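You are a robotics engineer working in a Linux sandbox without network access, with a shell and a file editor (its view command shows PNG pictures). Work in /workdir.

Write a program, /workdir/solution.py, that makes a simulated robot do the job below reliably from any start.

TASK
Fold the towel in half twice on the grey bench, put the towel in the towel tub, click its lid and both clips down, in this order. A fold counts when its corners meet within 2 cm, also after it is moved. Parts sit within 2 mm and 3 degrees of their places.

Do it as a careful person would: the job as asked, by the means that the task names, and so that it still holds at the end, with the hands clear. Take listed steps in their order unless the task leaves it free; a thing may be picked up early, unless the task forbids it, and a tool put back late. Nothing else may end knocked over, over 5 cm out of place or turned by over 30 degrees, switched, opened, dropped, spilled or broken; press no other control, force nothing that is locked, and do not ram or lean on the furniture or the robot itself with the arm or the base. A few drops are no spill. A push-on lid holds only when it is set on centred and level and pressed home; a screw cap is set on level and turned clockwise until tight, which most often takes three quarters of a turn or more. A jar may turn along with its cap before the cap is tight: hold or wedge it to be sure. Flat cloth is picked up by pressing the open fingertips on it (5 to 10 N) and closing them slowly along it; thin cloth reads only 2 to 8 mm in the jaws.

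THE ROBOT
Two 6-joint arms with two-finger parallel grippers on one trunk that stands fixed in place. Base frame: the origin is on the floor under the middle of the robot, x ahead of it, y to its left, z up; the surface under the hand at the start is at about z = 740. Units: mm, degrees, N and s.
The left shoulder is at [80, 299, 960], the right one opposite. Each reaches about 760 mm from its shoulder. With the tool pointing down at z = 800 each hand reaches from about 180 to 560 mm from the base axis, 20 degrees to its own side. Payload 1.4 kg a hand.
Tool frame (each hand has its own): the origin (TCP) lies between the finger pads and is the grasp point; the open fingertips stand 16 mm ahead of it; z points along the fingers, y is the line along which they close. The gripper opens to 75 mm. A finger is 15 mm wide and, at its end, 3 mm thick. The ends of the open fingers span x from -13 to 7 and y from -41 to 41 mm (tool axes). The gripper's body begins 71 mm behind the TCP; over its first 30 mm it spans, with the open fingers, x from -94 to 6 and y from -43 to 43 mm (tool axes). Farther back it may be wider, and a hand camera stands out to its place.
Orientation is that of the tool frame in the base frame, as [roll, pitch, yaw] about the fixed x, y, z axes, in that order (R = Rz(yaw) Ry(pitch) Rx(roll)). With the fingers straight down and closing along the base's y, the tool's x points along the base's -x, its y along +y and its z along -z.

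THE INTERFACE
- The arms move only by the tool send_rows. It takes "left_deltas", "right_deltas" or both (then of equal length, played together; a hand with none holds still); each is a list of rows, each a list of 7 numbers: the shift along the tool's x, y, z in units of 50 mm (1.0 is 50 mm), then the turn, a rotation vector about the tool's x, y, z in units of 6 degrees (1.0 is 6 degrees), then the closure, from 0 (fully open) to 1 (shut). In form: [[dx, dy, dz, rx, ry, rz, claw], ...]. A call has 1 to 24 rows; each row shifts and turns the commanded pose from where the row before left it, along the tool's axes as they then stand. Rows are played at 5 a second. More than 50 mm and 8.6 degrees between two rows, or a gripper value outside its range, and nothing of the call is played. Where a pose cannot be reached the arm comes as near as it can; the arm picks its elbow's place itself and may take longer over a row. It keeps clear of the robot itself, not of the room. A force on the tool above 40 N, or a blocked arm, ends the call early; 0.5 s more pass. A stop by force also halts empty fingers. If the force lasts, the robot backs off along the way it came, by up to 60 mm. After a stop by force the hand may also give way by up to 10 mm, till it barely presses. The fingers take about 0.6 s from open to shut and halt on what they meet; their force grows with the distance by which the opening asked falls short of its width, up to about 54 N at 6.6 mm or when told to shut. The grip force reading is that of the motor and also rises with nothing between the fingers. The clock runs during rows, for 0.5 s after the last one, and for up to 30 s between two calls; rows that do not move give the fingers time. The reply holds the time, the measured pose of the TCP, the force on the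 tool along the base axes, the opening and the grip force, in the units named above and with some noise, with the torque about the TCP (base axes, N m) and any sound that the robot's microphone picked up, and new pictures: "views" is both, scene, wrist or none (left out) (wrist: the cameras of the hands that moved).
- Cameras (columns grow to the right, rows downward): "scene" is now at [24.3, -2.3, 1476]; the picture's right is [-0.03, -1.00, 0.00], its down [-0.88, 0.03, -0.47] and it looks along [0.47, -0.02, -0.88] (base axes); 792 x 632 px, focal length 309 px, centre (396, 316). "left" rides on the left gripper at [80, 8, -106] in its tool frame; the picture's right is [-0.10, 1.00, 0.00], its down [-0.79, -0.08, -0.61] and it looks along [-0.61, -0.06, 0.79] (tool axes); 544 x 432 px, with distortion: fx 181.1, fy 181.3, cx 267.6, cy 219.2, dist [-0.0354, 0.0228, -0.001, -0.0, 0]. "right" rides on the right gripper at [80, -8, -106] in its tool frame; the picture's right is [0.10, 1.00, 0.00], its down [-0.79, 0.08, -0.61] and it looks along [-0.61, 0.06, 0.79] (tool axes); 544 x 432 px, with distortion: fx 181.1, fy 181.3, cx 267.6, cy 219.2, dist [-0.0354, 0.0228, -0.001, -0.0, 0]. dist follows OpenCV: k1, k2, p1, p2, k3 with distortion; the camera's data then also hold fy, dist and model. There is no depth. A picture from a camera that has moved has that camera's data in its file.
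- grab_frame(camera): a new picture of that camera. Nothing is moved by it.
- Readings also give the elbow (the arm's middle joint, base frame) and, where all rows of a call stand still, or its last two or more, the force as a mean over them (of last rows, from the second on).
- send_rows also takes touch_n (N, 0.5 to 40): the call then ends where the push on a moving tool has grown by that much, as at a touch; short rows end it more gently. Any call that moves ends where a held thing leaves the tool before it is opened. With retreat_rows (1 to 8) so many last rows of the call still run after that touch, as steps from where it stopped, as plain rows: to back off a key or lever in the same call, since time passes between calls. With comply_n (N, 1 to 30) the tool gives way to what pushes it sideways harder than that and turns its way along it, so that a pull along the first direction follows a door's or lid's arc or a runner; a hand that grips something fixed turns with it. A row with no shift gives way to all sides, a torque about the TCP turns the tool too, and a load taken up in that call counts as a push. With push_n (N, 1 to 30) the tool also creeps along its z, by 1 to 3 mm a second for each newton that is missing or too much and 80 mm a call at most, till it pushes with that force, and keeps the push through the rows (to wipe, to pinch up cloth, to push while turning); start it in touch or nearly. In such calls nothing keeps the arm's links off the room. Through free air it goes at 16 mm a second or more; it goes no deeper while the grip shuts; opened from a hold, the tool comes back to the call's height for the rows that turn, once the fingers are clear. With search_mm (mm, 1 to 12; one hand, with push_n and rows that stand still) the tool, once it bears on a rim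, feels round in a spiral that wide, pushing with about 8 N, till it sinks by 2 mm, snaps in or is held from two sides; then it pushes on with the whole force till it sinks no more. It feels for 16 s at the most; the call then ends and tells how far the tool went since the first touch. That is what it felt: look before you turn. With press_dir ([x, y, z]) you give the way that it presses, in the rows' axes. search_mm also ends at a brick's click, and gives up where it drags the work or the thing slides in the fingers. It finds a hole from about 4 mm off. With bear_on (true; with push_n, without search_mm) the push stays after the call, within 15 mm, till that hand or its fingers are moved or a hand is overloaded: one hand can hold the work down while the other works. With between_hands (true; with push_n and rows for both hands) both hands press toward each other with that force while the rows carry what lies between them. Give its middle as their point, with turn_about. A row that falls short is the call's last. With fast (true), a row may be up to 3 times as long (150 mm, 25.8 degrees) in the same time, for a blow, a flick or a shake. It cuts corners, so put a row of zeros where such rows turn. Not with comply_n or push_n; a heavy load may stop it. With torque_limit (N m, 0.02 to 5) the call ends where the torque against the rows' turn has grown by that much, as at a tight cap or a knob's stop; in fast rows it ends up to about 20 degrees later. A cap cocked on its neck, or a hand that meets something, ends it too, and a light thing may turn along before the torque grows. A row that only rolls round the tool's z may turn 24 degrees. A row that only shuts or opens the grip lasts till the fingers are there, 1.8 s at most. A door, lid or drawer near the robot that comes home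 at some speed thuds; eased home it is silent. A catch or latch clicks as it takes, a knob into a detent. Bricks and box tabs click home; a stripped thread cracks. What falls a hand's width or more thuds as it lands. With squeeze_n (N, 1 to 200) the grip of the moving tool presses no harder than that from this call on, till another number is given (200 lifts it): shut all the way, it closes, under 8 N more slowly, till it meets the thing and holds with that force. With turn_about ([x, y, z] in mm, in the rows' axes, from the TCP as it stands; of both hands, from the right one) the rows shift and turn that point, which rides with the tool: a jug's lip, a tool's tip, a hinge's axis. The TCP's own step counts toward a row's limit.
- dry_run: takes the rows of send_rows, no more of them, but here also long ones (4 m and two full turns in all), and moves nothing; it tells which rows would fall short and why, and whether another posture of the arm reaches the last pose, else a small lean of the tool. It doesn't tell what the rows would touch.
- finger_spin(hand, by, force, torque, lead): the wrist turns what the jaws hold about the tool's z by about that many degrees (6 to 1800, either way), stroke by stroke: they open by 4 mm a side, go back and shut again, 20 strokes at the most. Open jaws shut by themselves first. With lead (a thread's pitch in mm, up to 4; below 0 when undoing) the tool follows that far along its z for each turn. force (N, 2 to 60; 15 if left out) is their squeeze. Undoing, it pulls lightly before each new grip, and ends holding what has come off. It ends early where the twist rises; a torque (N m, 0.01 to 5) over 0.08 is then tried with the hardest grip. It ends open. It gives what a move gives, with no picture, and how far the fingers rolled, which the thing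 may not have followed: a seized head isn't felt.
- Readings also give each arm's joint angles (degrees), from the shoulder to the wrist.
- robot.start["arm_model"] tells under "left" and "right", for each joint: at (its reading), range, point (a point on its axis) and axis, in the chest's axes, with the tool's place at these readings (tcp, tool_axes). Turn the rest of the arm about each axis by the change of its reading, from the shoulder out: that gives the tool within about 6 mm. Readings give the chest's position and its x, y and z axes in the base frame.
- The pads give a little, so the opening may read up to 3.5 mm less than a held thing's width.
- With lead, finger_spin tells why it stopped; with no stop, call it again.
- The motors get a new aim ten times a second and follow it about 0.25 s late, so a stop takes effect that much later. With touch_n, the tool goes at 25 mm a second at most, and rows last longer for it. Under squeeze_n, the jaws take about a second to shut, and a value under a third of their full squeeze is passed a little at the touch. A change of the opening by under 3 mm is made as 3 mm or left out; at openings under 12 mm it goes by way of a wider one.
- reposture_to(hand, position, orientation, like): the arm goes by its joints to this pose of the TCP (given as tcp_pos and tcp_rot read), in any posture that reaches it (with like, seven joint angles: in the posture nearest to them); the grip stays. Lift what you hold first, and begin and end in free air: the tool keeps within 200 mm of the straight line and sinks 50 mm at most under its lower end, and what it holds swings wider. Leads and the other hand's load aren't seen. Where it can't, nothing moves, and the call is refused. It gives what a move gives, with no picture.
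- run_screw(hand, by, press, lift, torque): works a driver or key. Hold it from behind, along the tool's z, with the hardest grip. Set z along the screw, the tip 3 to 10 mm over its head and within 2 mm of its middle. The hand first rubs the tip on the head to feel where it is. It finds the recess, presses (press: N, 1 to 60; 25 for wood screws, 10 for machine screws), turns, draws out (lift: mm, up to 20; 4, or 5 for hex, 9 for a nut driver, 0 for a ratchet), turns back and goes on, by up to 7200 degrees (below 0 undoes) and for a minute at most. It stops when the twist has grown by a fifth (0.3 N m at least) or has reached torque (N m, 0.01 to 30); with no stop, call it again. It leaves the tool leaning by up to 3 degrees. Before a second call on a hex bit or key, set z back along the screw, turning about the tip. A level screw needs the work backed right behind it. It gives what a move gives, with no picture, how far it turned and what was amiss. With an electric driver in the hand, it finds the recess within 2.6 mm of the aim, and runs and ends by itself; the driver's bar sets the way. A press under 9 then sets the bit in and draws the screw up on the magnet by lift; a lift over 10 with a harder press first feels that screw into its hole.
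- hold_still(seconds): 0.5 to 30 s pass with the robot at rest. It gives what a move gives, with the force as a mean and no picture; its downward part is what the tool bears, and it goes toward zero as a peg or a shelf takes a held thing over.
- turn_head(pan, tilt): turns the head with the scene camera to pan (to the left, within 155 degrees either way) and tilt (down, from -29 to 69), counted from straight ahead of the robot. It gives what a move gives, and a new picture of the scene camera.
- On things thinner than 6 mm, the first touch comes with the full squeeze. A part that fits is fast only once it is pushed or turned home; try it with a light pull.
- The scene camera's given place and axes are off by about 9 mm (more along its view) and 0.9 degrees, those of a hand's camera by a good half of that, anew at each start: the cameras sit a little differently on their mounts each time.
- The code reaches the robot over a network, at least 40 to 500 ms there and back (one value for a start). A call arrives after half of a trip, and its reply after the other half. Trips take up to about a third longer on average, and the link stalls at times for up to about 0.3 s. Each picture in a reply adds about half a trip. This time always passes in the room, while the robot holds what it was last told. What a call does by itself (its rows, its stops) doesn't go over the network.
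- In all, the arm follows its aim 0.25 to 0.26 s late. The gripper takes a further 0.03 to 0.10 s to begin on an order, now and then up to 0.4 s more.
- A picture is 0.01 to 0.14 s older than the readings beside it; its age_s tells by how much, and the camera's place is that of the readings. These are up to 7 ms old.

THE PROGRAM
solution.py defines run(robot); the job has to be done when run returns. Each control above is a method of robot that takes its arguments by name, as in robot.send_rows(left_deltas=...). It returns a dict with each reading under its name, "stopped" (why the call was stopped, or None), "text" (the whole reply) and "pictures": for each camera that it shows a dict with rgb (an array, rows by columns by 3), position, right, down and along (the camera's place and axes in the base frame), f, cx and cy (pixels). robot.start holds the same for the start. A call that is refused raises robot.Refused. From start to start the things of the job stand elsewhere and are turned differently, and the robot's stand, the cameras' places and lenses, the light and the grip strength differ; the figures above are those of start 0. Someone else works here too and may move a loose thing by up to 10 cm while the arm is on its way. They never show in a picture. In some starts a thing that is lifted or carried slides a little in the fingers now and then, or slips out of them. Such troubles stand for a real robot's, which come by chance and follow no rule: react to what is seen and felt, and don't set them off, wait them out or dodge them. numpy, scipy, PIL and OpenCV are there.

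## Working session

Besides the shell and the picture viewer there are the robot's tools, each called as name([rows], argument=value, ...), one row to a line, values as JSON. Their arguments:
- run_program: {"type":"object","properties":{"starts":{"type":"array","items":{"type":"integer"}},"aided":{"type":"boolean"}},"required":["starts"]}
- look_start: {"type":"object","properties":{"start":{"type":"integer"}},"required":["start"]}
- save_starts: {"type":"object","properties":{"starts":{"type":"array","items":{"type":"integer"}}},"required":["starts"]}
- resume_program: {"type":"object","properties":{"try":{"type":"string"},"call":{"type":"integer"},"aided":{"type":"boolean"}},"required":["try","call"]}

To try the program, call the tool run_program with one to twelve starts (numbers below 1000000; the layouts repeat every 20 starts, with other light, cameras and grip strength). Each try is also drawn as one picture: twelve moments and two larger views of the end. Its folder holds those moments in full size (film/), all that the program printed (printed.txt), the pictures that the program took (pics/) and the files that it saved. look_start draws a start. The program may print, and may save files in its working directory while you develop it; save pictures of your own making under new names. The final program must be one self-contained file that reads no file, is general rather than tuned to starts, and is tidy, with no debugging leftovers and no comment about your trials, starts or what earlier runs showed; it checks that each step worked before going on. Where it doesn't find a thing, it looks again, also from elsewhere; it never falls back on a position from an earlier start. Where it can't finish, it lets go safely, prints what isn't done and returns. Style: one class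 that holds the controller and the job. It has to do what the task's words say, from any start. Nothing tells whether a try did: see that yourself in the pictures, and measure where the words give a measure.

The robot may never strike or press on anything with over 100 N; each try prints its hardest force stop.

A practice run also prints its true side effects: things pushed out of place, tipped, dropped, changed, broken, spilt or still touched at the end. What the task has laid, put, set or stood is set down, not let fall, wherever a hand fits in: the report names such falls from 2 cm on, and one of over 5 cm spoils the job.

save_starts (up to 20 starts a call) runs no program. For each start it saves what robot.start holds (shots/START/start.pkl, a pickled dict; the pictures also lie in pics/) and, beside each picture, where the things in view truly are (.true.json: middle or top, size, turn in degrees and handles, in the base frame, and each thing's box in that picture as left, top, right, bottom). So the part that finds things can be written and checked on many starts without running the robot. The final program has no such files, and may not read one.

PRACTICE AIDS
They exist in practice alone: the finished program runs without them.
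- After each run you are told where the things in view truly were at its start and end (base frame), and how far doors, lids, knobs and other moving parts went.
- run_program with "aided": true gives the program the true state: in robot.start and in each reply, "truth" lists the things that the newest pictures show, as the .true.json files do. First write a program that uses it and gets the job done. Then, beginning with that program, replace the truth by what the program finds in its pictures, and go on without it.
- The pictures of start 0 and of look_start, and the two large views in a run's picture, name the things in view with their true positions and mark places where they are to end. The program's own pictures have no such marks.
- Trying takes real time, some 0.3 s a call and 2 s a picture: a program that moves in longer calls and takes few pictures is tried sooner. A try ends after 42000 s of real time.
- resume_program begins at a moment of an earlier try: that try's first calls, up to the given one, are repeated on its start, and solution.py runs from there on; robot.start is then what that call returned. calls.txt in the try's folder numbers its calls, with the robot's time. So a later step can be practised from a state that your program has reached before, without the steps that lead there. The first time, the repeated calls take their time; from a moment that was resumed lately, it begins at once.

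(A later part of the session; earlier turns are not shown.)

```bash
cd /workdir/dev; cat measure.py; cat l6.py
```

```text
import numpy as np
from scipy.spatial.distance import pdist


def run(robot):
    seen = {}
    for reply in (robot.start, robot.hold_still(seconds=0.5), robot.grab_frame(camera="scene")):
        seen.update({x["name"]: x for x in reply.get("truth") or []})
    if "towel" not in seen:
        print("no towel among", list(seen))
        return
    corners = np.array(seen["towel"]["own_corners"])
    print("corners", corners.tolist(), "widest gap %.1f" % pdist(corners).max(), "top", seen["towel"]["top_z"])
import glob,sys,json,numpy as np
from PIL import Image,ImageDraw
import cur as S
ims=[]
for d in sorted(glob.glob(f'/workdir/runs/{sys.argv[1]}_start*')):
    fs=sorted(glob.glob(d+'/pics/*.png')); seq=''.join(f.split('_')[-1][0] for f in fs); print(d[-4:],seq,open(d+'/calls.txt').read().split('\n')[-2])
    best=None
    for f in fs:
        if 'scene' in f:
            im=np.array(Image.open(f).convert('RGB')); v=dict(image=S.white_balanced(im,S.colour_cast(im))); p=S.patches(v,'green')
            if p and S.cv2.contourArea(p[0])>2000: best=f,p[0].mean(0)
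    f,(x,y)=best; im=Image.open(f).convert('RGB').crop((int(x-70),int(y-65),int(x+70),int(y+65))).resize((350,325),Image.BICUBIC); ImageDraw.Draw(im).text((3,3),d[-4:]+' '+f[-13:],fill='red'); ims.append(im)
W=Image.new('RGB',(350*5,325*((len(ims)+4)//5)))
for i,im in enumerate(ims): W.paste(im,(i%5*350,i//5*325))
W.save('/workdir/pics/z.png')
```

run_program(starts=[9000,9021,9042,9063,9084,9105,9126,9147,9168,9189])

```text
start 9000: the program ran to its end; ended at 274 s after 117 calls; force stops 0; side effects: none; picture: runs/119_start9000/film.png
truly, at the start (base frame, mm): towel middle [389.0, -105.0, 742.0], its own corners [[247.0, -282.0, 743.0], [527.0, -281.0, 741.0], [538.0, 70.0, 741.0], [243.0, 71.0, 741.0]], 95% lying open; grey bench top [469.0, 350.0, 740.0], turned -90.0 degrees; towel tub top [608.0, 284.0, 744.0], turned -103.0 degrees; towel tub middle [608.0, 284.0, 769.0], turned -103.0 degrees; blue tub lid middle [340.0, 230.0, 758.0], turned 95.0 degrees; left tub clip middle [352.0, 98.0, 754.0], turned to 99.8 degrees (shut 0.0, open 100.0); crumpled t-shirt middle [372.0, 545.0, 770.0], its own corners (two of the hem, then the upper outer ends) [[295.0, 565.0, 742.0], [361.0, 516.0, 744.0], [360.0, 459.0, 741.0], [317.0, 634.0, 741.0]], the middle of its top edge [471.0, 520.0, 749.0], 18% lying open; right tub clip middle [328.0, 362.0, 754.0], turned to 99.8 degrees (shut 0.0, open 100.0); folded orange t-shirt middle [372.0, 835.0, 771.0], turned -89.0 degrees
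truly, at the end (base frame, mm): grey bench top [469.0, 350.0, 740.0], turned -90.0 degrees; towel tub middle [604.0, 274.0, 769.0], turned -102.0 degrees; blue tub lid middle [604.0, 274.0, 808.0], turned 78.0 degrees; crumpled t-shirt middle [372.0, 545.0, 770.0], its own corners (two of the hem, then the upper outer ends) [[295.0, 565.0, 742.0], [361.0, 516.0, 744.0], [360.0, 459.0, 741.0], [317.0, 634.0, 741.0]], the middle of its top edge [471.0, 520.0, 749.0], 18% lying open; folded orange t-shirt middle [372.0, 835.0, 771.0], turned -89.0 degrees; folded orange t-shirt middle [381.0, 828.0, 750.0], turned -91.0 degrees; right tub clip middle [629.0, 392.0, 785.0], turned to -0.0 degrees (shut 0.0, open 100.0)
truly, parts that move: left tub clip turns from 0 (shut) to 100 (open) degrees: 99.8 at the start, 0 to 99.8 on the way, -0 at the end; right tub clip turns from 0 (shut) to 100 (open) degrees: 99.8 at the start, -0 to 99.8 on the way, -0 at the end
The towel lies folded in the tub, and the lid and both clips are down.

start 9021: the program ran to its end; ended at 336 s after 141 calls; force stops 0; side effects: none; picture: runs/119_start9021/film.png
truly, at the start (base frame, mm): towel middle [389.0, -105.0, 742.0], its own corners [[247.0, -282.0, 743.0], [527.0, -281.0, 741.0], [538.0, 70.0, 741.0], [243.0, 71.0, 741.0]], 95% lying open; grey bench top [469.0, 350.0, 740.0], turned -90.0 degrees; towel tub top [600.0, 241.0, 744.0], turned -95.0 degrees; towel tub middle [600.0, 241.0, 769.0], turned -95.0 degrees; blue tub lid middle [337.0, 254.0, 758.0], turned -92.0 degrees; right tub clip middle [333.0, 121.0, 754.0], turned to 99.9 degrees (shut 0.0, open 100.0); left tub clip middle [340.0, 386.0, 754.0], turned to 99.9 degrees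 (shut 0.0, open 100.0); crumpled t-shirt middle [372.0, 545.0, 770.0], its own corners (two of the hem, then the upper outer ends) [[295.0, 565.0, 742.0], [361.0, 516.0, 744.0], [360.0, 459.0, 741.0], [317.0, 634.0, 741.0]], the middle of its top edge [471.0, 520.0, 749.0], 18% lying open
truly, at the end (base frame, mm): grey bench top [469.0, 350.0, 740.0], turned -90.0 degrees; towel tub middle [596.0, 234.0, 769.0], turned -94.0 degrees; blue tub lid middle [596.0, 234.0, 808.0], turned -94.0 degrees; crumpled t-shirt middle [372.0, 545.0, 770.0], its own corners (two of the hem, then the upper outer ends) [[295.0, 565.0, 742.0], [361.0, 516.0, 744.0], [360.0, 459.0, 741.0], [317.0, 634.0, 741.0]], the middle of its top edge [471.0, 520.0, 749.0], 18% lying open; folded orange t-shirt middle [372.0, 835.0, 771.0], turned -89.0 degrees; folded orange t-shirt middle [381.0, 828.0, 750.0], turned -91.0 degrees; left tub clip middle [605.0, 354.0, 785.0], turned to -0.0 degrees (shut 0.0, open 100.0)
truly, parts that move: right tub clip turns from 0 (shut) to 100 (open) degrees: 99.9 at the start, -0 to 99.9 on the way, -0 at the end; left tub clip turns from 0 (shut) to 100 (open) degrees: 99.9 at the start, -0 to 99.9 on the way, -0 at the end
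The towel lies folded in the tub, and the lid and both clips are down.

start 9042: the program ran to its end; ended at 363 s after 156 calls; force stops 0; side effects: none; picture: runs/119_start9042/film.png
truly, at the start (base frame, mm): towel middle [339.0, -205.0, 742.0], its own corners [[197.0, -382.0, 743.0], [477.0, -381.0, 741.0], [488.0, -30.0, 741.0], [193.0, -29.0, 741.0]], 95% lying open; grey bench top [419.0, 250.0, 740.0], turned -90.0 degrees; towel tub top [569.0, 120.0, 744.0], turned 92.0 degrees; towel tub middle [569.0, 120.0, 769.0], turned 92.0 degrees; blue tub lid middle [284.0, 181.0, 758.0], turned -87.0 degrees; right tub clip middle [290.0, 49.0, 754.0], turned to 99.9 degrees (shut 0.0, open 100.0); left tub clip middle [278.0, 313.0, 754.0], turned to 99.9 degrees (shut 0.0, open 100.0); crumpled t-shirt middle [322.0, 445.0, 770.0], its own corners (two of the hem, then the upper outer ends) [[245.0, 465.0, 742.0], [311.0, 416.0, 744.0], [310.0, 359.0, 741.0], [267.0, 534.0, 741.0]], the middle of its top edge [421.0, 420.0, 749.0], 18% lying open
truly, at the end (base frame, mm): grey bench top [419.0, 250.0, 740.0], turned -90.0 degrees; towel tub middle [561.0, 112.0, 769.0], turned 91.0 degrees; blue tub lid middle [561.0, 112.0, 808.0], turned -89.0 degrees; crumpled t-shirt middle [322.0, 445.0, 770.0], its own corners (two of the hem, then the upper outer ends) [[245.0, 465.0, 742.0], [311.0, 416.0, 744.0], [310.0, 359.0, 741.0], [267.0, 534.0, 741.0]], the middle of its top edge [421.0, 420.0, 749.0], 18% lying open; folded orange t-shirt middle [322.0, 735.0, 771.0], turned -89.0 degrees; folded orange t-shirt middle [331.0, 728.0, 750.0], turned -91.0 degrees
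truly, parts that move: right tub clip turns from 0 (shut) to 100 (open) degrees: 99.9 at the start, -0 to 99.9 on the way, -0 at the end; left tub clip turns from 0 (shut) to 100 (open) degrees: 99.9 at the start, -0 to 99.9 on the way, -0 at the end
The towel lies folded in the tub, and the lid and both clips are down.

start 9063: the program ran to its end; ended at 282 s after 123 calls; force stops 0; side effects: none; picture: runs/119_start9063/film.png
truly, at the start (base frame, mm): towel middle [463.0, -212.0, 742.0], its own corners [[319.0, -388.0, 743.0], [600.0, -389.0, 741.0], [613.0, -38.0, 741.0], [318.0, -35.0, 741.0]], 95% lying open; grey bench top [519.0, 250.0, 740.0], turned -90.0 degrees; towel tub top [652.0, 154.0, 744.0], turned 69.0 degrees; towel tub middle [652.0, 154.0, 769.0], turned 69.0 degrees; blue tub lid middle [389.0, 155.0, 758.0], turned -90.0 degrees; right tub clip middle [389.0, 22.0, 754.0], turned to 99.9 degrees (shut 0.0, open 100.0); left tub clip middle [389.0, 288.0, 754.0], turned to 99.9 degrees (shut 0.0, open 100.0); crumpled t-shirt middle [422.0, 445.0, 770.0], its own corners (two of the hem, then the upper outer ends) [[345.0, 465.0, 742.0], [411.0, 416.0, 744.0], [410.0, 359.0, 741.0], [367.0, 534.0, 741.0]], the middle of its top edge [521.0, 420.0, 749.0], 18% lying open
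truly, at the end (base frame, mm): grey bench top [519.0, 250.0, 740.0], turned -90.0 degrees; towel tub middle [649.0, 138.0, 769.0], turned 68.0 degrees; blue tub lid middle [649.0, 138.0, 808.0], turned -112.0 degrees; crumpled t-shirt middle [422.0, 445.0, 770.0], its own corners (two of the hem, then the upper outer ends) [[345.0, 465.0, 742.0], [411.0, 416.0, 744.0], [410.0, 359.0, 741.0], [367.0, 534.0, 741.0]], the middle of its top edge [521.0, 420.0, 749.0], 18% lying open; folded orange t-shirt middle [422.0, 735.0, 771.0], turned -89.0 degrees; folded orange t-shirt middle [431.0, 728.0, 750.0], turned -91.0 degrees
truly, parts that move: right tub clip turns from 0 (shut) to 100 (open) degrees: 99.9 at the start, -0 to 99.9 on the way, -0 at the end; left tub clip turns from 0 (shut) to 100 (open) degrees: 99.9 at the start, -0 to 99.9 on the way, -0 at the end; mailer right front ear turns from 90 (shut) to 0 (open) degrees: -0 at the start, -0 to -0 on the way, -0 at the end; mailer front wall turns from 90 (shut) to 0 (open) degrees: 0 at the start, 0 to 0 on the way, 0 at the end
The towel lies folded in the tub, and the lid and both clips are down.

start 9084: the program ran to its end; ended at 337 s after 152 calls; force stops 0; side effects: none; picture: runs/119_start9084/film.png
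truly, at the start (base frame, mm): towel middle [389.0, -155.0, 742.0], its own corners [[247.0, -332.0, 743.0], [527.0, -331.0, 741.0], [538.0, 20.0, 741.0], [243.0, 21.0, 741.0]], 95% lying open; grey bench top [469.0, 300.0, 740.0], turned -90.0 degrees; towel tub top [599.0, 161.0, 744.0], turned 96.0 degrees; towel tub middle [599.0, 161.0, 769.0], turned 96.0 degrees; blue tub lid middle [336.0, 170.0, 758.0], turned -86.0 degrees; crumpled t-shirt middle [372.0, 495.0, 770.0], its own corners (two of the hem, then the upper outer ends) [[295.0, 515.0, 742.0], [361.0, 466.0, 744.0], [360.0, 409.0, 741.0], [317.0, 584.0, 741.0]], the middle of its top edge [471.0, 470.0, 749.0], 18% lying open; right tub clip middle [345.0, 38.0, 754.0], turned to 99.9 degrees (shut 0.0, open 100.0); left tub clip middle [328.0, 303.0, 754.0], turned to 99.9 degrees (shut 0.0, open 100.0); folded orange t-shirt middle [372.0, 785.0, 771.0], turned -89.0 degrees; folded orange t-shirt middle [381.0, 778.0, 750.0], turned -91.0 degrees
truly, at the end (base frame, mm): grey bench top [469.0, 300.0, 740.0], turned -90.0 degrees; towel tub middle [587.0, 157.0, 769.0], turned 97.0 degrees; blue tub lid middle [587.0, 157.0, 808.0], turned -83.0 degrees; crumpled t-shirt middle [372.0, 495.0, 770.0], its own corners (two of the hem, then the upper outer ends) [[295.0, 515.0, 742.0], [361.0, 466.0, 744.0], [360.0, 409.0, 741.0], [317.0, 584.0, 741.0]], the middle of its top edge [471.0, 470.0, 749.0], 18% lying open; folded orange t-shirt middle [372.0, 785.0, 771.0], turned -89.0 degrees; folded orange t-shirt middle [381.0, 778.0, 750.0], turned -91.0 degrees
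truly, parts that move: right tub clip turns from 0 (shut) to 100 (open) degrees: 99.9 at the start, -0 to 99.9 on the way, -0 at the end; left tub clip turns from 0 (shut) to 100 (open) degrees: 99.9 at the start, -0 to 99.9 on the way, -0 at the end
The towel lies folded in the tub, and the lid and both clips are down.

start 9105: the program ran to its end; ended at 291 s after 118 calls; force stops 0; side effects: none; picture: runs/119_start9105/film.png
truly, at the start (base frame, mm): towel middle [407.0, -41.0, 742.0], its own corners [[253.0, -208.0, 743.0], [532.0, -227.0, 741.0], [568.0, 123.0, 741.0], [273.0, 145.0, 741.0]], 94% lying open; grey bench top [519.0, 400.0, 740.0], turned -90.0 degrees; towel tub top [672.0, 378.0, 744.0], turned -8.0 degrees; towel tub middle [672.0, 378.0, 769.0], turned -8.0 degrees; blue tub lid middle [380.0, 329.0, 758.0], turned -95.0 degrees; right tub clip middle [369.0, 197.0, 754.0], turned to 99.9 degrees (shut 0.0, open 100.0); left tub clip middle [391.0, 461.0, 754.0], turned to 99.9 degrees (shut 0.0, open 100.0); crumpled t-shirt middle [422.0, 595.0, 770.0], its own corners (two of the hem, then the upper outer ends) [[345.0, 615.0, 742.0], [411.0, 566.0, 744.0], [410.0, 509.0, 741.0], [367.0, 684.0, 741.0]], the middle of its top edge [521.0, 570.0, 749.0], 18% lying open
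truly, at the end (base frame, mm): grey bench top [519.0, 400.0, 740.0], turned -90.0 degrees; towel tub middle [666.0, 377.0, 769.0], turned -9.0 degrees; blue tub lid middle [666.0, 377.0, 808.0], turned -9.0 degrees; crumpled t-shirt middle [422.0, 595.0, 770.0], its own corners (two of the hem, then the upper outer ends) [[345.0, 615.0, 742.0], [411.0, 566.0, 744.0], [410.0, 509.0, 741.0], [367.0, 684.0, 741.0]], the middle of its top edge [521.0, 570.0, 749.0], 18% lying open; left tub clip middle [547.0, 395.0, 785.0], turned to -0.0 degrees (shut 0.0, open 100.0); folded orange t-shirt middle [422.0, 885.0, 771.0], turned -89.0 degrees; folded orange t-shirt middle [431.0, 878.0, 750.0], turned -91.0 degrees
truly, parts that move: right tub clip turns from 0 (shut) to 100 (open) degrees: 99.9 at the start, -0 to 99.9 on the way, -0 at the end; left tub clip turns from 0 (shut) to 100 (open) degrees: 99.9 at the start, -0 to 99.9 on the way, -0 at the end; mailer right front ear turns from 90 (shut) to 0 (open) degrees: -0 at the start, -0 to -0 on the way, -0 at the end; mailer front wall turns from 90 (shut) to 0 (open) degrees: 0 at the start, 0 to 0 on the way, 0 at the end
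The towel lies folded in the tub, and the lid and both clips are down.

start 9126: the program ran to its end; ended at 281 s after 117 calls; force stops 0; side effects: none; picture: runs/119_start9126/film.png
truly, at the start (base frame, mm): towel middle [389.0, -155.0, 742.0], its own corners [[247.0, -332.0, 743.0], [527.0, -331.0, 741.0], [538.0, 20.0, 741.0], [243.0, 21.0, 741.0]], 95% lying open; grey bench top [469.0, 300.0, 740.0], turned -90.0 degrees; towel tub top [614.0, 160.0, 744.0], turned 168.0 degrees; towel tub middle [614.0, 160.0, 769.0], turned 168.0 degrees; blue tub lid middle [332.0, 173.0, 758.0], turned -92.0 degrees; left tub clip middle [337.0, 305.0, 754.0], turned to 99.9 degrees (shut 0.0, open 100.0); right tub clip middle [327.0, 40.0, 754.0], turned to 99.9 degrees (shut 0.0, open 100.0); crumpled t-shirt middle [372.0, 495.0, 770.0], its own corners (two of the hem, then the upper outer ends) [[295.0, 515.0, 742.0], [361.0, 466.0, 744.0], [360.0, 409.0, 741.0], [317.0, 584.0, 741.0]], the middle of its top edge [471.0, 470.0, 749.0], 18% lying open
truly, at the end (base frame, mm): grey bench top [469.0, 300.0, 740.0], turned -90.0 degrees; towel tub middle [604.0, 153.0, 769.0], turned 167.0 degrees; blue tub lid middle [604.0, 153.0, 808.0], turned -13.0 degrees; crumpled t-shirt middle [372.0, 495.0, 770.0], its own corners (two of the hem, then the upper outer ends) [[295.0, 515.0, 742.0], [361.0, 466.0, 744.0], [360.0, 409.0, 741.0], [317.0, 584.0, 741.0]], the middle of its top edge [471.0, 470.0, 749.0], 18% lying open; folded orange t-shirt middle [372.0, 785.0, 771.0], turned -89.0 degrees; folded orange t-shirt middle [381.0, 778.0, 750.0], turned -91.0 degrees
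truly, parts that move: left tub clip turns from 0 (shut) to 100 (open) degrees: 99.9 at the start, -0 to 99.9 on the way, -0 at the end; right tub clip turns from 0 (shut) to 100 (open) degrees: 99.9 at the start, -0 to 99.9 on the way, -0 at the end
The towel lies folded in the tub, and the lid and both clips are down.

start 9147: the program ran to its end; ended at 316 s after 118 calls; force stops 0; side effects: none; picture: runs/119_start9147/film.png
truly, at the start (base frame, mm): towel middle [389.0, -155.0, 742.0], its own corners [[247.0, -332.0, 743.0], [527.0, -331.0, 741.0], [538.0, 20.0, 741.0], [243.0, 21.0, 741.0]], 95% lying open; grey bench top [469.0, 300.0, 740.0], turned -90.0 degrees; towel tub top [595.0, 138.0, 744.0], turned -3.0 degrees; towel tub middle [595.0, 138.0, 769.0], turned -3.0 degrees; blue tub lid middle [339.0, 156.0, 758.0], turned -94.0 degrees; right tub clip middle [331.0, 24.0, 754.0], turned to 99.9 degrees (shut 0.0, open 100.0); left tub clip middle [347.0, 289.0, 754.0], turned to 99.9 degrees (shut 0.0, open 100.0); crumpled t-shirt middle [372.0, 495.0, 770.0], its own corners (two of the hem, then the upper outer ends) [[295.0, 515.0, 742.0], [361.0, 466.0, 744.0], [360.0, 409.0, 741.0], [317.0, 584.0, 741.0]], the middle of its top edge [471.0, 470.0, 749.0], 18% lying open
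truly, at the end (base frame, mm): grey bench top [469.0, 300.0, 740.0], turned -90.0 degrees; towel tub middle [577.0, 144.0, 769.0], turned -3.0 degrees; blue tub lid middle [577.0, 144.0, 808.0], turned -3.0 degrees; crumpled t-shirt middle [372.0, 495.0, 770.0], its own corners (two of the hem, then the upper outer ends) [[295.0, 515.0, 742.0], [361.0, 466.0, 744.0], [360.0, 409.0, 741.0], [317.0, 584.0, 741.0]], the middle of its top edge [471.0, 470.0, 749.0], 18% lying open; folded orange t-shirt middle [372.0, 785.0, 771.0], turned -89.0 degrees; folded orange t-shirt middle [381.0, 778.0, 750.0], turned -91.0 degrees
truly, parts that move: right tub clip turns from 0 (shut) to 100 (open) degrees: 99.9 at the start, -0 to 99.9 on the way, -0 at the end; left tub clip turns from 0 (shut) to 100 (open) degrees: 99.9 at the start, -0 to 99.9 on the way, -0 at the end
The towel lies folded in the tub, and the lid and both clips are down.

start 9168: the program ran to its end; ended at 294 s after 120 calls; force stops 0; side effects: none; picture: runs/119_start9168/film.png
truly, at the start (base frame, mm): towel middle [413.0, -111.0, 742.0], its own corners [[268.0, -286.0, 743.0], [549.0, -289.0, 741.0], [564.0, 62.0, 741.0], [269.0, 67.0, 741.0]], 94% lying open; grey bench top [469.0, 300.0, 740.0], turned -90.0 degrees; towel tub top [602.0, 266.0, 744.0], turned -3.0 degrees; towel tub middle [602.0, 266.0, 769.0], turned -3.0 degrees; blue tub lid middle [335.0, 210.0, 758.0], turned -97.0 degrees; right tub clip middle [319.0, 79.0, 754.0], turned to 99.9 degrees (shut 0.0, open 100.0); left tub clip middle [351.0, 342.0, 754.0], turned to 99.9 degrees (shut 0.0, open 100.0); crumpled t-shirt middle [372.0, 495.0, 770.0], its own corners (two of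 the hem, then the upper outer ends) [[295.0, 515.0, 742.0], [361.0, 466.0, 744.0], [360.0, 409.0, 741.0], [317.0, 584.0, 741.0]], the middle of its top edge [471.0, 470.0, 749.0], 18% lying open
truly, at the end (base frame, mm): grey bench top [469.0, 300.0, 740.0], turned -90.0 degrees; towel tub middle [596.0, 262.0, 769.0], turned -4.0 degrees; blue tub lid middle [596.0, 262.0, 808.0], turned -4.0 degrees; crumpled t-shirt middle [372.0, 495.0, 770.0], its own corners (two of the hem, then the upper outer ends) [[295.0, 515.0, 742.0], [361.0, 466.0, 744.0], [360.0, 409.0, 741.0], [317.0, 584.0, 741.0]], the middle of its top edge [471.0, 470.0, 749.0], 18% lying open; folded orange t-shirt middle [372.0, 785.0, 771.0], turned -89.0 degrees; folded orange t-shirt middle [381.0, 778.0, 750.0], turned -91.0 degrees; left tub clip middle [476.0, 270.0, 785.0], turned to -0.0 degrees (shut 0.0, open 100.0)
truly, parts that move: right tub clip turns from 0 (shut) to 100 (open) degrees: 99.9 at the start, -0 to 99.9 on the way, -0 at the end; left tub clip turns from 0 (shut) to 100 (open) degrees: 99.9 at the start, -0 to 99.9 on the way, -0 at the end
The towel lies folded in the tub, and the lid and both clips are down.

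start 9189: the program ran to its end; ended at 305 s after 135 calls; force stops 0; side effects: none; picture: runs/119_start9189/film.png
truly, at the start (base frame, mm): towel middle [477.0, -39.0, 742.0], its own corners [[327.0, -210.0, 743.0], [607.0, -221.0, 741.0], [634.0, 129.0, 741.0], [339.0, 143.0, 741.0]], 94% lying open; grey bench top [519.0, 400.0, 740.0], turned -90.0 degrees; towel tub top [657.0, 331.0, 744.0], turned -100.0 degrees; towel tub middle [657.0, 331.0, 769.0], turned -100.0 degrees; blue tub lid middle [384.0, 353.0, 758.0], turned -88.0 degrees; right tub clip middle [388.0, 221.0, 754.0], turned to 99.9 degrees (shut 0.0, open 100.0); left tub clip middle [380.0, 486.0, 754.0], turned to 99.9 degrees (shut 0.0, open 100.0); crumpled t-shirt middle [422.0, 595.0, 770.0], its own corners (two of the hem, then the upper outer ends) [[345.0, 615.0, 742.0], [411.0, 566.0, 744.0], [410.0, 509.0, 741.0], [367.0, 684.0, 741.0]], the middle of its top edge [521.0, 570.0, 749.0], 18% lying open
truly, at the end (base frame, mm): grey bench top [519.0, 400.0, 740.0], turned -90.0 degrees; towel tub middle [661.0, 309.0, 769.0], turned -102.0 degrees; blue tub lid middle [661.0, 309.0, 808.0], turned -102.0 degrees; crumpled t-shirt middle [422.0, 595.0, 770.0], its own corners (two of the hem, then the upper outer ends) [[345.0, 615.0, 742.0], [411.0, 566.0, 744.0], [410.0, 509.0, 741.0], [367.0, 684.0, 741.0]], the middle of its top edge [521.0, 570.0, 749.0], 18% lying open; folded orange t-shirt middle [422.0, 885.0, 771.0], turned -89.0 degrees; folded orange t-shirt middle [431.0, 878.0, 750.0], turned -91.0 degrees
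truly, parts that move: right tub clip turns from 0 (shut) to 100 (open) degrees: 99.9 at the start, -0 to 99.9 on the way, -0 at the end; left tub clip turns from 0 (shut) to 100 (open) degrees: 99.9 at the start, -0 to 99.9 on the way, -0 at the end; mailer right front ear turns from 90 (shut) to 0 (open) degrees: -0 at the start, -0 to -0 on the way, -0 at the end; mailer front wall turns from 90 (shut) to 0 (open) degrees: 0 at the start, 0 to 0 on the way, 0 at the end
The towel lies folded in the tub, and the lid and both clips are down.
```

```bash
cd /workdir/dev; cat core.py job.py > cur.py; python3 l6.py 119; for d in /workdir/runs/119_start*; do echo $d; tail -n 1 $d/calls.txt; done; cp measure.py ../solution.py
```

```text
9000 lrsslrlrlrlrrrrrrrrsllssslllslslslllrlll 117 274.4 s send_rows
9021 lrsslrlrlrlrllrlrrlrrrrrrrsllsssllsslllslslslllrlll 141 335.9 s send_rows
9042 lrsslrlrlrlrrlrrlrlrlrlrrllrlrrrrrrrsllssslllslslslllrlll 156 363.0 s send_rows
9063 lrsslrlrlrllrrrrrrrsllssslsslllslslslllrlll 123 281.8 s send_rows
9084 lrsslrlrlrllrlllllrlrlrlrrlrrrrrrrrsllssslllslslslllrlll 152 336.9 s send_rows
9105 lrsslrlrlrllrrrrrrrsllssslllslslslllrlll 118 291.1 s send_rows
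9126 lrsslrlrlrlrrrrrrrrsllssslllslslslllrlll 117 280.6 s send_rows
9147 lrsslrlrlrlrrrrrrrrsllssslllslslslllrlll 118 316.0 s send_rows
9168 lrsslrlrlrlrrrrrrrrsllssslllslslslllrlll 120 294.1 s send_rows
9189 lrsslrlrlrlrlrlrlrlrlrrrrrrrrsllssslllslslslllrlll 135 305.2 s send_rows
/workdir/runs/119_start9000
117 274.4 s send_rows
/workdir/runs/119_start9021
141 335.9 s send_rows
/workdir/runs/119_start9042
156 363.0 s send_rows
/workdir/runs/119_start9063
123 281.8 s send_rows
/workdir/runs/119_start9084
152 336.9 s send_rows
/workdir/runs/119_start9105
118 291.1 s send_rows
/workdir/runs/119_start9126
117 280.6 s send_rows
/workdir/runs/119_start9147
118 316.0 s send_rows
/workdir/runs/119_start9168
120 294.1 s send_rows
/workdir/runs/119_start9189
135 305.2 s send_rows
```

View /workdir/pics/z.png

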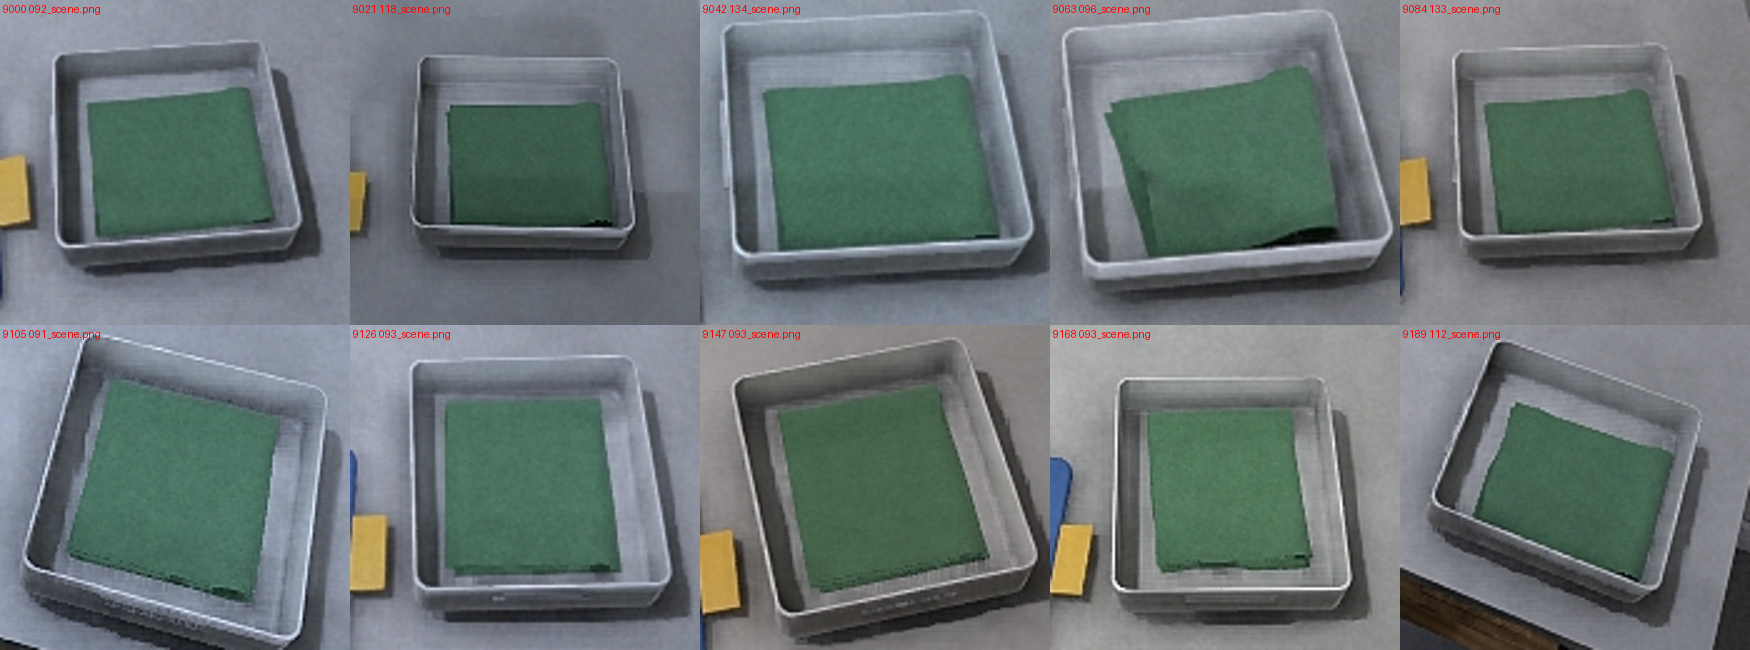

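resume_program(try="119_start9063", call=123, aided=true)

```text
start 9063: the program ran to its end; ended at 283 s after 2 calls; force stops 0; side effects: none; picture: runs/120_start9063/film.png
truly, at the start (base frame, mm): towel middle [463.0, -212.0, 742.0], its own corners [[319.0, -388.0, 743.0], [600.0, -389.0, 741.0], [613.0, -38.0, 741.0], [318.0, -35.0, 741.0]], 95% lying open; grey bench top [519.0, 250.0, 740.0], turned -90.0 degrees; towel tub top [652.0, 154.0, 744.0], turned 69.0 degrees; towel tub middle [652.0, 154.0, 769.0], turned 69.0 degrees; blue tub lid middle [389.0, 155.0, 758.0], turned -90.0 degrees; right tub clip middle [389.0, 22.0, 754.0], turned to 99.9 degrees (shut 0.0, open 100.0); left tub clip middle [389.0, 288.0, 754.0], turned to 99.9 degrees (shut 0.0, open 100.0); crumpled t-shirt middle [422.0, 445.0, 770.0], its own corners (two of the hem, then the upper outer ends) [[345.0, 465.0, 742.0], [411.0, 416.0, 744.0], [410.0, 359.0, 741.0], [367.0, 534.0, 741.0]], the middle of its top edge [521.0, 420.0, 749.0], 18% lying open
truly, at the end (base frame, mm): towel middle [639.0, 127.0, 752.0], its own corners [[732.0, 187.0, 749.0], [728.0, 196.0, 745.0], [725.0, 182.0, 752.0], [730.0, 181.0, 751.0]], 24% lying open; grey bench top [519.0, 250.0, 740.0], turned -90.0 degrees; towel tub top [649.0, 138.0, 744.0], turned 68.0 degrees; towel tub middle [649.0, 138.0, 769.0], turned 68.0 degrees; blue tub lid middle [649.0, 138.0, 808.0], turned -112.0 degrees; crumpled t-shirt middle [422.0, 445.0, 770.0], its own corners (two of the hem, then the upper outer ends) [[345.0, 465.0, 742.0], [411.0, 416.0, 744.0], [410.0, 359.0, 741.0], [367.0, 534.0, 741.0]], the middle of its top edge [521.0, 420.0, 749.0], 18%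 lying open; folded orange t-shirt middle [422.0, 735.0, 771.0], turned -89.0 degrees; folded orange t-shirt middle [431.0, 728.0, 750.0], turned -91.0 degrees
truly, parts that move: right tub clip turns from 0 (shut) to 100 (open) degrees: 99.9 at the start, -0 to 99.9 on the way, -0 at the end; left tub clip turns from 0 (shut) to 100 (open) degrees: 99.9 at the start, -0 to 99.9 on the way, -0 at the end; mailer right front ear turns from 90 (shut) to 0 (open) degrees: -0 at the start, -0 to -0 on the way, -0 at the end; mailer front wall turns from 90 (shut) to 0 (open) degrees: 0 at the start, 0 to 0 on the way, 0 at the end
corners [[732.0, 187.0, 749.0], [728.0, 196.0, 745.0], [725.0, 182.0, 752.0], [730.0, 181.0, 751.0]] widest gap 16.3 top 774.0
```

resume_program(try="119_start9000", call=117, aided=true)

```text
start 9000: the program ran to its end; ended at 276 s after 2 calls; force stops 0; side effects: none; picture: runs/121_start9000/film.png
truly, at the start (base frame, mm): towel middle [389.0, -105.0, 742.0], its own corners [[247.0, -282.0, 743.0], [527.0, -281.0, 741.0], [538.0, 70.0, 741.0], [243.0, 71.0, 741.0]], 95% lying open; grey bench top [469.0, 350.0, 740.0], turned -90.0 degrees; towel tub top [608.0, 284.0, 744.0], turned -103.0 degrees; towel tub middle [608.0, 284.0, 769.0], turned -103.0 degrees; blue tub lid middle [340.0, 230.0, 758.0], turned 95.0 degrees; left tub clip middle [352.0, 98.0, 754.0], turned to 99.8 degrees (shut 0.0, open 100.0); crumpled t-shirt middle [372.0, 545.0, 770.0], its own corners (two of the hem, then the upper outer ends) [[295.0, 565.0, 742.0], [361.0, 516.0, 744.0], [360.0, 459.0, 741.0], [317.0, 634.0, 741.0]], the middle of its top edge [471.0, 520.0, 749.0], 18% lying open; right tub clip middle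 [328.0, 362.0, 754.0], turned to 99.8 degrees (shut 0.0, open 100.0); folded orange t-shirt middle [372.0, 835.0, 771.0], turned -89.0 degrees
truly, at the end (base frame, mm): towel middle [601.0, 268.0, 747.0], its own corners [[687.0, 340.0, 749.0], [686.0, 339.0, 745.0], [684.0, 337.0, 752.0], [688.0, 338.0, 751.0]], 26% lying open; grey bench top [469.0, 350.0, 740.0], turned -90.0 degrees; towel tub middle [604.0, 274.0, 769.0], turned -102.0 degrees; blue tub lid middle [604.0, 274.0, 808.0], turned 78.0 degrees; crumpled t-shirt middle [372.0, 545.0, 770.0], its own corners (two of the hem, then the upper outer ends) [[295.0, 565.0, 742.0], [361.0, 516.0, 744.0], [360.0, 459.0, 741.0], [317.0, 634.0, 741.0]], the middle of its top edge [471.0, 520.0, 749.0], 18% lying open; folded orange t-shirt middle [372.0, 835.0, 771.0], turned -89.0 degrees; folded orange t-shirt middle [381.0, 828.0, 750.0], turned -91.0 degrees; right tub clip middle [629.0, 392.0, 785.0], turned to -0.0 degrees (shut 0.0, open 100.0)
truly, parts that move: left tub clip turns from 0 (shut) to 100 (open) degrees: 99.8 at the start, 0 to 99.8 on the way, -0 at the end; right tub clip turns from 0 (shut) to 100 (open) degrees: 99.8 at the start, -0 to 99.8 on the way, -0 at the end
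corners [[687.0, 340.0, 749.0], [686.0, 339.0, 745.0], [684.0, 337.0, 752.0], [688.0, 338.0, 751.0]] widest gap 7.5 top 758.0
```

resume_program(try="119_start9021", call=141, aided=true)

```text
start 9021: the program ran to its end; ended at 338 s after 2 calls; force stops 0; side effects: none; picture: runs/122_start9021/film.png
truly, at the start (base frame, mm): towel middle [389.0, -105.0, 742.0], its own corners [[247.0, -282.0, 743.0], [527.0, -281.0, 741.0], [538.0, 70.0, 741.0], [243.0, 71.0, 741.0]], 95% lying open; grey bench top [469.0, 350.0, 740.0], turned -90.0 degrees; towel tub top [600.0, 241.0, 744.0], turned -95.0 degrees; towel tub middle [600.0, 241.0, 769.0], turned -95.0 degrees; blue tub lid middle [337.0, 254.0, 758.0], turned -92.0 degrees; right tub clip middle [333.0, 121.0, 754.0], turned to 99.9 degrees (shut 0.0, open 100.0); left tub clip middle [340.0, 386.0, 754.0], turned to 99.9 degrees (shut 0.0, open 100.0); crumpled t-shirt middle [372.0, 545.0, 770.0], its own corners (two of the hem, then the upper outer ends) [[295.0, 565.0, 742.0], [361.0, 516.0, 744.0], [360.0, 459.0, 741.0], [317.0, 634.0, 741.0]], the middle of its top edge [471.0, 520.0, 749.0], 18% lying open
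truly, at the end (base frame, mm): towel middle [592.0, 223.0, 747.0], its own corners [[662.0, 310.0, 749.0], [661.0, 308.0, 745.0], [663.0, 301.0, 751.0], [669.0, 305.0, 750.0]], 27% lying open; grey bench top [469.0, 350.0, 740.0], turned -90.0 degrees; towel tub top [596.0, 234.0, 744.0], turned -94.0 degrees; towel tub middle [596.0, 234.0, 769.0], turned -94.0 degrees; blue tub lid middle [596.0, 234.0, 808.0], turned -94.0 degrees; crumpled t-shirt middle [372.0, 545.0, 770.0], its own corners (two of the hem, then the upper outer ends) [[295.0, 565.0, 742.0], [361.0, 516.0, 744.0], [360.0, 459.0, 741.0], [317.0, 634.0, 741.0]], the middle of its top edge [471.0, 520.0, 749.0], 18% lying open; folded orange t-shirt middle [372.0, 835.0, 771.0], turned -89.0 degrees; folded orange t-shirt middle [381.0, 828.0, 750.0], turned -91.0 degrees; left tub clip middle [605.0, 354.0, 785.0], turned to -0.0 degrees (shut 0.0, open 100.0)
truly, parts that move: right tub clip turns from 0 (shut) to 100 (open) degrees: 99.9 at the start, -0 to 99.9 on the way, -0 at the end; left tub clip turns from 0 (shut) to 100 (open) degrees: 99.9 at the start, -0 to 99.9 on the way, -0 at the end
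corners [[662.0, 310.0, 749.0], [661.0, 308.0, 745.0], [663.0, 301.0, 751.0], [669.0, 305.0, 750.0]] widest gap 9.9 top 759.0
```

resume_program(try="119_start9042", call=156, aided=true)

```text
start 9042: the program ran to its end; ended at 365 s after 2 calls; force stops 0; side effects: none; picture: runs/123_start9042/film.png
truly, at the start (base frame, mm): towel middle [339.0, -205.0, 742.0], its own corners [[197.0, -382.0, 743.0], [477.0, -381.0, 741.0], [488.0, -30.0, 741.0], [193.0, -29.0, 741.0]], 95% lying open; grey bench top [419.0, 250.0, 740.0], turned -90.0 degrees; towel tub top [569.0, 120.0, 744.0], turned 92.0 degrees; towel tub middle [569.0, 120.0, 769.0], turned 92.0 degrees; blue tub lid middle [284.0, 181.0, 758.0], turned -87.0 degrees; right tub clip middle [290.0, 49.0, 754.0], turned to 99.9 degrees (shut 0.0, open 100.0); left tub clip middle [278.0, 313.0, 754.0], turned to 99.9 degrees (shut 0.0, open 100.0); crumpled t-shirt middle [322.0, 445.0, 770.0], its own corners (two of the hem, then the upper outer ends) [[245.0, 465.0, 742.0], [311.0, 416.0, 744.0], [310.0, 359.0, 741.0], [267.0, 534.0, 741.0]], the middle of its top edge [421.0, 420.0, 749.0], 18% lying open
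truly, at the end (base frame, mm): towel middle [556.0, 102.0, 747.0], its own corners [[624.0, 192.0, 749.0], [623.0, 191.0, 745.0], [623.0, 186.0, 751.0], [626.0, 189.0, 750.0]], 26% lying open; grey bench top [419.0, 250.0, 740.0], turned -90.0 degrees; towel tub top [561.0, 112.0, 744.0], turned 91.0 degrees; towel tub middle [561.0, 112.0, 769.0], turned 91.0 degrees; blue tub lid middle [561.0, 112.0, 808.0], turned -89.0 degrees; crumpled t-shirt middle [322.0, 445.0, 770.0], its own corners (two of the hem, then the upper outer ends) [[245.0, 465.0, 742.0], [311.0, 416.0, 744.0], [310.0, 359.0, 741.0], [267.0, 534.0, 741.0]], the middle of its top edge [421.0, 420.0, 749.0], 18% lying open; folded orange t-shirt middle [322.0, 735.0, 771.0], turned -89.0 degrees; folded orange t-shirt middle [331.0, 728.0, 750.0], turned -91.0 degrees
truly, parts that move: right tub clip turns from 0 (shut) to 100 (open) degrees: 99.9 at the start, -0 to 99.9 on the way, -0 at the end; left tub clip turns from 0 (shut) to 100 (open) degrees: 99.9 at the start, -0 to 99.9 on the way, -0 at the end
corners [[624.0, 192.0, 749.0], [623.0, 191.0, 745.0], [623.0, 186.0, 751.0], [626.0, 189.0, 750.0]] widest gap 7.8 top 758.0
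```

resume_program(try="119_start9084", call=152, aided=true)

```text
start 9084: the program ran to its end; ended at 338 s after 2 calls; force stops 0; side effects: none; picture: runs/124_start9084/film.png
truly, at the start (base frame, mm): towel middle [389.0, -155.0, 742.0], its own corners [[247.0, -332.0, 743.0], [527.0, -331.0, 741.0], [538.0, 20.0, 741.0], [243.0, 21.0, 741.0]], 95% lying open; grey bench top [469.0, 300.0, 740.0], turned -90.0 degrees; towel tub top [599.0, 161.0, 744.0], turned 96.0 degrees; towel tub middle [599.0, 161.0, 769.0], turned 96.0 degrees; blue tub lid middle [336.0, 170.0, 758.0], turned -86.0 degrees; crumpled t-shirt middle [372.0, 495.0, 770.0], its own corners (two of the hem, then the upper outer ends) [[295.0, 515.0, 742.0], [361.0, 466.0, 744.0], [360.0, 409.0, 741.0], [317.0, 584.0, 741.0]], the middle of its top edge [471.0, 470.0, 749.0], 18% lying open; right tub clip middle [345.0, 38.0, 754.0], turned to 99.9 degrees (shut 0.0, open 100.0); left tub clip middle [328.0, 303.0, 754.0], turned to 99.9 degrees (shut 0.0, open 100.0); folded orange t-shirt middle [372.0, 785.0, 771.0], turned -89.0 degrees; folded orange t-shirt middle [381.0, 778.0, 750.0], turned -91.0 degrees
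truly, at the end (base frame, mm): towel middle [586.0, 147.0, 747.0], its own corners [[642.0, 245.0, 750.0], [640.0, 244.0, 745.0], [640.0, 239.0, 752.0], [644.0, 242.0, 751.0]], 27% lying open; grey bench top [469.0, 300.0, 740.0], turned -90.0 degrees; towel tub middle [587.0, 157.0, 769.0], turned 97.0 degrees; blue tub lid middle [587.0, 157.0, 808.0], turned -83.0 degrees; crumpled t-shirt middle [372.0, 495.0, 770.0], its own corners (two of the hem, then the upper outer ends) [[295.0, 515.0, 742.0], [361.0, 466.0, 744.0], [360.0, 409.0, 741.0], [317.0, 584.0, 741.0]], the middle of its top edge [471.0, 470.0, 749.0], 18% lying open; folded orange t-shirt middle [372.0, 785.0, 771.0], turned -89.0 degrees; folded orange t-shirt middle [381.0, 778.0, 750.0], turned -91.0 degrees
truly, parts that move: right tub clip turns from 0 (shut) to 100 (open) degrees: 99.9 at the start, -0 to 99.9 on the way, -0 at the end; left tub clip turns from 0 (shut) to 100 (open) degrees: 99.9 at the start, -0 to 99.9 on the way, -0 at the end
corners [[642.0, 245.0, 750.0], [640.0, 244.0, 745.0], [640.0, 239.0, 752.0], [644.0, 242.0, 751.0]] widest gap 8.6 top 759.0
```

resume_program(try="119_start9105", call=118, aided=true)

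```text
start 9105: the program ran to its end; ended at 293 s after 2 calls; force stops 0; side effects: none; picture: runs/125_start9105/film.png
truly, at the start (base frame, mm): towel middle [407.0, -41.0, 742.0], its own corners [[253.0, -208.0, 743.0], [532.0, -227.0, 741.0], [568.0, 123.0, 741.0], [273.0, 145.0, 741.0]], 94% lying open; grey bench top [519.0, 400.0, 740.0], turned -90.0 degrees; towel tub top [672.0, 378.0, 744.0], turned -8.0 degrees; towel tub middle [672.0, 378.0, 769.0], turned -8.0 degrees; blue tub lid middle [380.0, 329.0, 758.0], turned -95.0 degrees; right tub clip middle [369.0, 197.0, 754.0], turned to 99.9 degrees (shut 0.0, open 100.0); left tub clip middle [391.0, 461.0, 754.0], turned to 99.9 degrees (shut 0.0, open 100.0); crumpled t-shirt middle [422.0, 595.0, 770.0], its own corners (two of the hem, then the upper outer ends) [[345.0, 615.0, 742.0], [411.0, 566.0, 744.0], [410.0, 509.0, 741.0], [367.0, 684.0, 741.0]], the middle of its top edge [521.0, 570.0, 749.0], 18% lying open
truly, at the end (base frame, mm): towel middle [680.0, 373.0, 747.0], its own corners [[603.0, 456.0, 749.0], [603.0, 450.0, 745.0], [609.0, 456.0, 753.0], [606.0, 459.0, 751.0]], 27% lying open; grey bench top [519.0, 400.0, 740.0], turned -90.0 degrees; towel tub top [666.0, 377.0, 744.0], turned -9.0 degrees; towel tub middle [666.0, 377.0, 769.0], turned -9.0 degrees; blue tub lid middle [666.0, 377.0, 808.0], turned -9.0 degrees; crumpled t-shirt middle [422.0, 595.0, 770.0], its own corners (two of the hem, then the upper outer ends) [[345.0, 615.0, 742.0], [411.0, 566.0, 744.0], [410.0, 509.0, 741.0], [367.0, 684.0, 741.0]], the middle of its top edge [521.0, 570.0, 749.0], 18% lying open; left tub clip middle [547.0, 395.0, 785.0], turned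 to -0.0 degrees (shut 0.0, open 100.0); folded orange t-shirt middle [422.0, 885.0, 771.0], turned -89.0 degrees; folded orange t-shirt middle [431.0, 878.0, 750.0], turned -91.0 degrees
truly, parts that move: right tub clip turns from 0 (shut) to 100 (open) degrees: 99.9 at the start, -0 to 99.9 on the way, -0 at the end; left tub clip turns from 0 (shut) to 100 (open) degrees: 99.9 at the start, -0 to 99.9 on the way, -0 at the end; mailer right front ear turns from 90 (shut) to 0 (open) degrees: -0 at the start, -0 to -0 on the way, -0 at the end; mailer front wall turns from 90 (shut) to 0 (open) degrees: 0 at the start, 0 to 0 on the way, 0 at the end
corners [[603.0, 456.0, 749.0], [603.0, 450.0, 745.0], [609.0, 456.0, 753.0], [606.0, 459.0, 751.0]] widest gap 11.7 top 758.0
```

resume_program(try="119_start9126", call=117, aided=true)

```text
start 9126: the program ran to its end; ended at 282 s after 2 calls; force stops 0; side effects: none; picture: runs/126_start9126/film.png
truly, at the start (base frame, mm): towel middle [389.0, -155.0, 742.0], its own corners [[247.0, -332.0, 743.0], [527.0, -331.0, 741.0], [538.0, 20.0, 741.0], [243.0, 21.0, 741.0]], 95% lying open; grey bench top [469.0, 300.0, 740.0], turned -90.0 degrees; towel tub top [614.0, 160.0, 744.0], turned 168.0 degrees; towel tub middle [614.0, 160.0, 769.0], turned 168.0 degrees; blue tub lid middle [332.0, 173.0, 758.0], turned -92.0 degrees; left tub clip middle [337.0, 305.0, 754.0], turned to 99.9 degrees (shut 0.0, open 100.0); right tub clip middle [327.0, 40.0, 754.0], turned to 99.9 degrees (shut 0.0, open 100.0); crumpled t-shirt middle [372.0, 495.0, 770.0], its own corners (two of the hem, then the upper outer ends) [[295.0, 515.0, 742.0], [361.0, 466.0, 744.0], [360.0, 409.0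, 741.0], [317.0, 584.0, 741.0]], the middle of its top edge [471.0, 470.0, 749.0], 18% lying open
truly, at the end (base frame, mm): towel middle [610.0, 152.0, 747.0], its own corners [[539.0, 239.0, 747.0], [540.0, 238.0, 745.0], [548.0, 240.0, 752.0], [548.0, 245.0, 750.0]], 27% lying open; grey bench top [469.0, 300.0, 740.0], turned -90.0 degrees; towel tub top [604.0, 153.0, 744.0], turned 167.0 degrees; towel tub middle [604.0, 153.0, 769.0], turned 167.0 degrees; blue tub lid middle [604.0, 153.0, 808.0], turned -13.0 degrees; crumpled t-shirt middle [372.0, 495.0, 770.0], its own corners (two of the hem, then the upper outer ends) [[295.0, 515.0, 742.0], [361.0, 466.0, 744.0], [360.0, 409.0, 741.0], [317.0, 584.0, 741.0]], the middle of its top edge [471.0, 470.0, 749.0], 18% lying open; folded orange t-shirt middle [372.0, 785.0, 771.0], turned -89.0 degrees; folded orange t-shirt middle [381.0, 778.0, 750.0], turned -91.0 degrees
truly, parts that move: left tub clip turns from 0 (shut) to 100 (open) degrees: 99.9 at the start, -0 to 99.9 on the way, -0 at the end; right tub clip turns from 0 (shut) to 100 (open) degrees: 99.9 at the start, -0 to 99.9 on the way, -0 at the end
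corners [[539.0, 239.0, 747.0], [540.0, 238.0, 745.0], [548.0, 240.0, 752.0], [548.0, 245.0, 750.0]] widest gap 11.7 top 758.0
```

resume_program(try="119_start9147", call=118, aided=true)

```text
start 9147: the program ran to its end; ended at 318 s after 2 calls; force stops 0; side effects: none; picture: runs/127_start9147/film.png
truly, at the start (base frame, mm): towel middle [389.0, -155.0, 742.0], its own corners [[247.0, -332.0, 743.0], [527.0, -331.0, 741.0], [538.0, 20.0, 741.0], [243.0, 21.0, 741.0]], 95% lying open; grey bench top [469.0, 300.0, 740.0], turned -90.0 degrees; towel tub top [595.0, 138.0, 744.0], turned -3.0 degrees; towel tub middle [595.0, 138.0, 769.0], turned -3.0 degrees; blue tub lid middle [339.0, 156.0, 758.0], turned -94.0 degrees; right tub clip middle [331.0, 24.0, 754.0], turned to 99.9 degrees (shut 0.0, open 100.0); left tub clip middle [347.0, 289.0, 754.0], turned to 99.9 degrees (shut 0.0, open 100.0); crumpled t-shirt middle [372.0, 495.0, 770.0], its own corners (two of the hem, then the upper outer ends) [[295.0, 515.0, 742.0], [361.0, 466.0, 744.0], [360.0, 409.0, 741.0], [317.0, 584.0, 741.0]], the middle of its top edge [471.0, 470.0, 749.0], 18% lying open
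truly, at the end (base frame, mm): towel middle [585.0, 140.0, 747.0], its own corners [[501.0, 213.0, 749.0], [501.0, 213.0, 745.0], [510.0, 217.0, 752.0], [507.0, 221.0, 750.0]], 27% lying open; grey bench top [469.0, 300.0, 740.0], turned -90.0 degrees; towel tub top [577.0, 144.0, 744.0], turned -3.0 degrees; towel tub middle [577.0, 144.0, 769.0], turned -3.0 degrees; blue tub lid middle [577.0, 144.0, 808.0], turned -3.0 degrees; crumpled t-shirt middle [372.0, 495.0, 770.0], its own corners (two of the hem, then the upper outer ends) [[295.0, 515.0, 742.0], [361.0, 466.0, 744.0], [360.0, 409.0, 741.0], [317.0, 584.0, 741.0]], the middle of its top edge [471.0, 470.0, 749.0], 18% lying open; folded orange t-shirt middle [372.0, 785.0, 771.0], turned -89.0 degrees; folded orange t-shirt middle [381.0, 778.0, 750.0], turned -91.0 degrees
truly, parts that move: right tub clip turns from 0 (shut) to 100 (open) degrees: 99.9 at the start, -0 to 99.9 on the way, -0 at the end; left tub clip turns from 0 (shut) to 100 (open) degrees: 99.9 at the start, -0 to 99.9 on the way, -0 at the end
corners [[501.0, 213.0, 749.0], [501.0, 213.0, 745.0], [510.0, 217.0, 752.0], [507.0, 221.0, 750.0]] widest gap 12.1 top 758.0
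```

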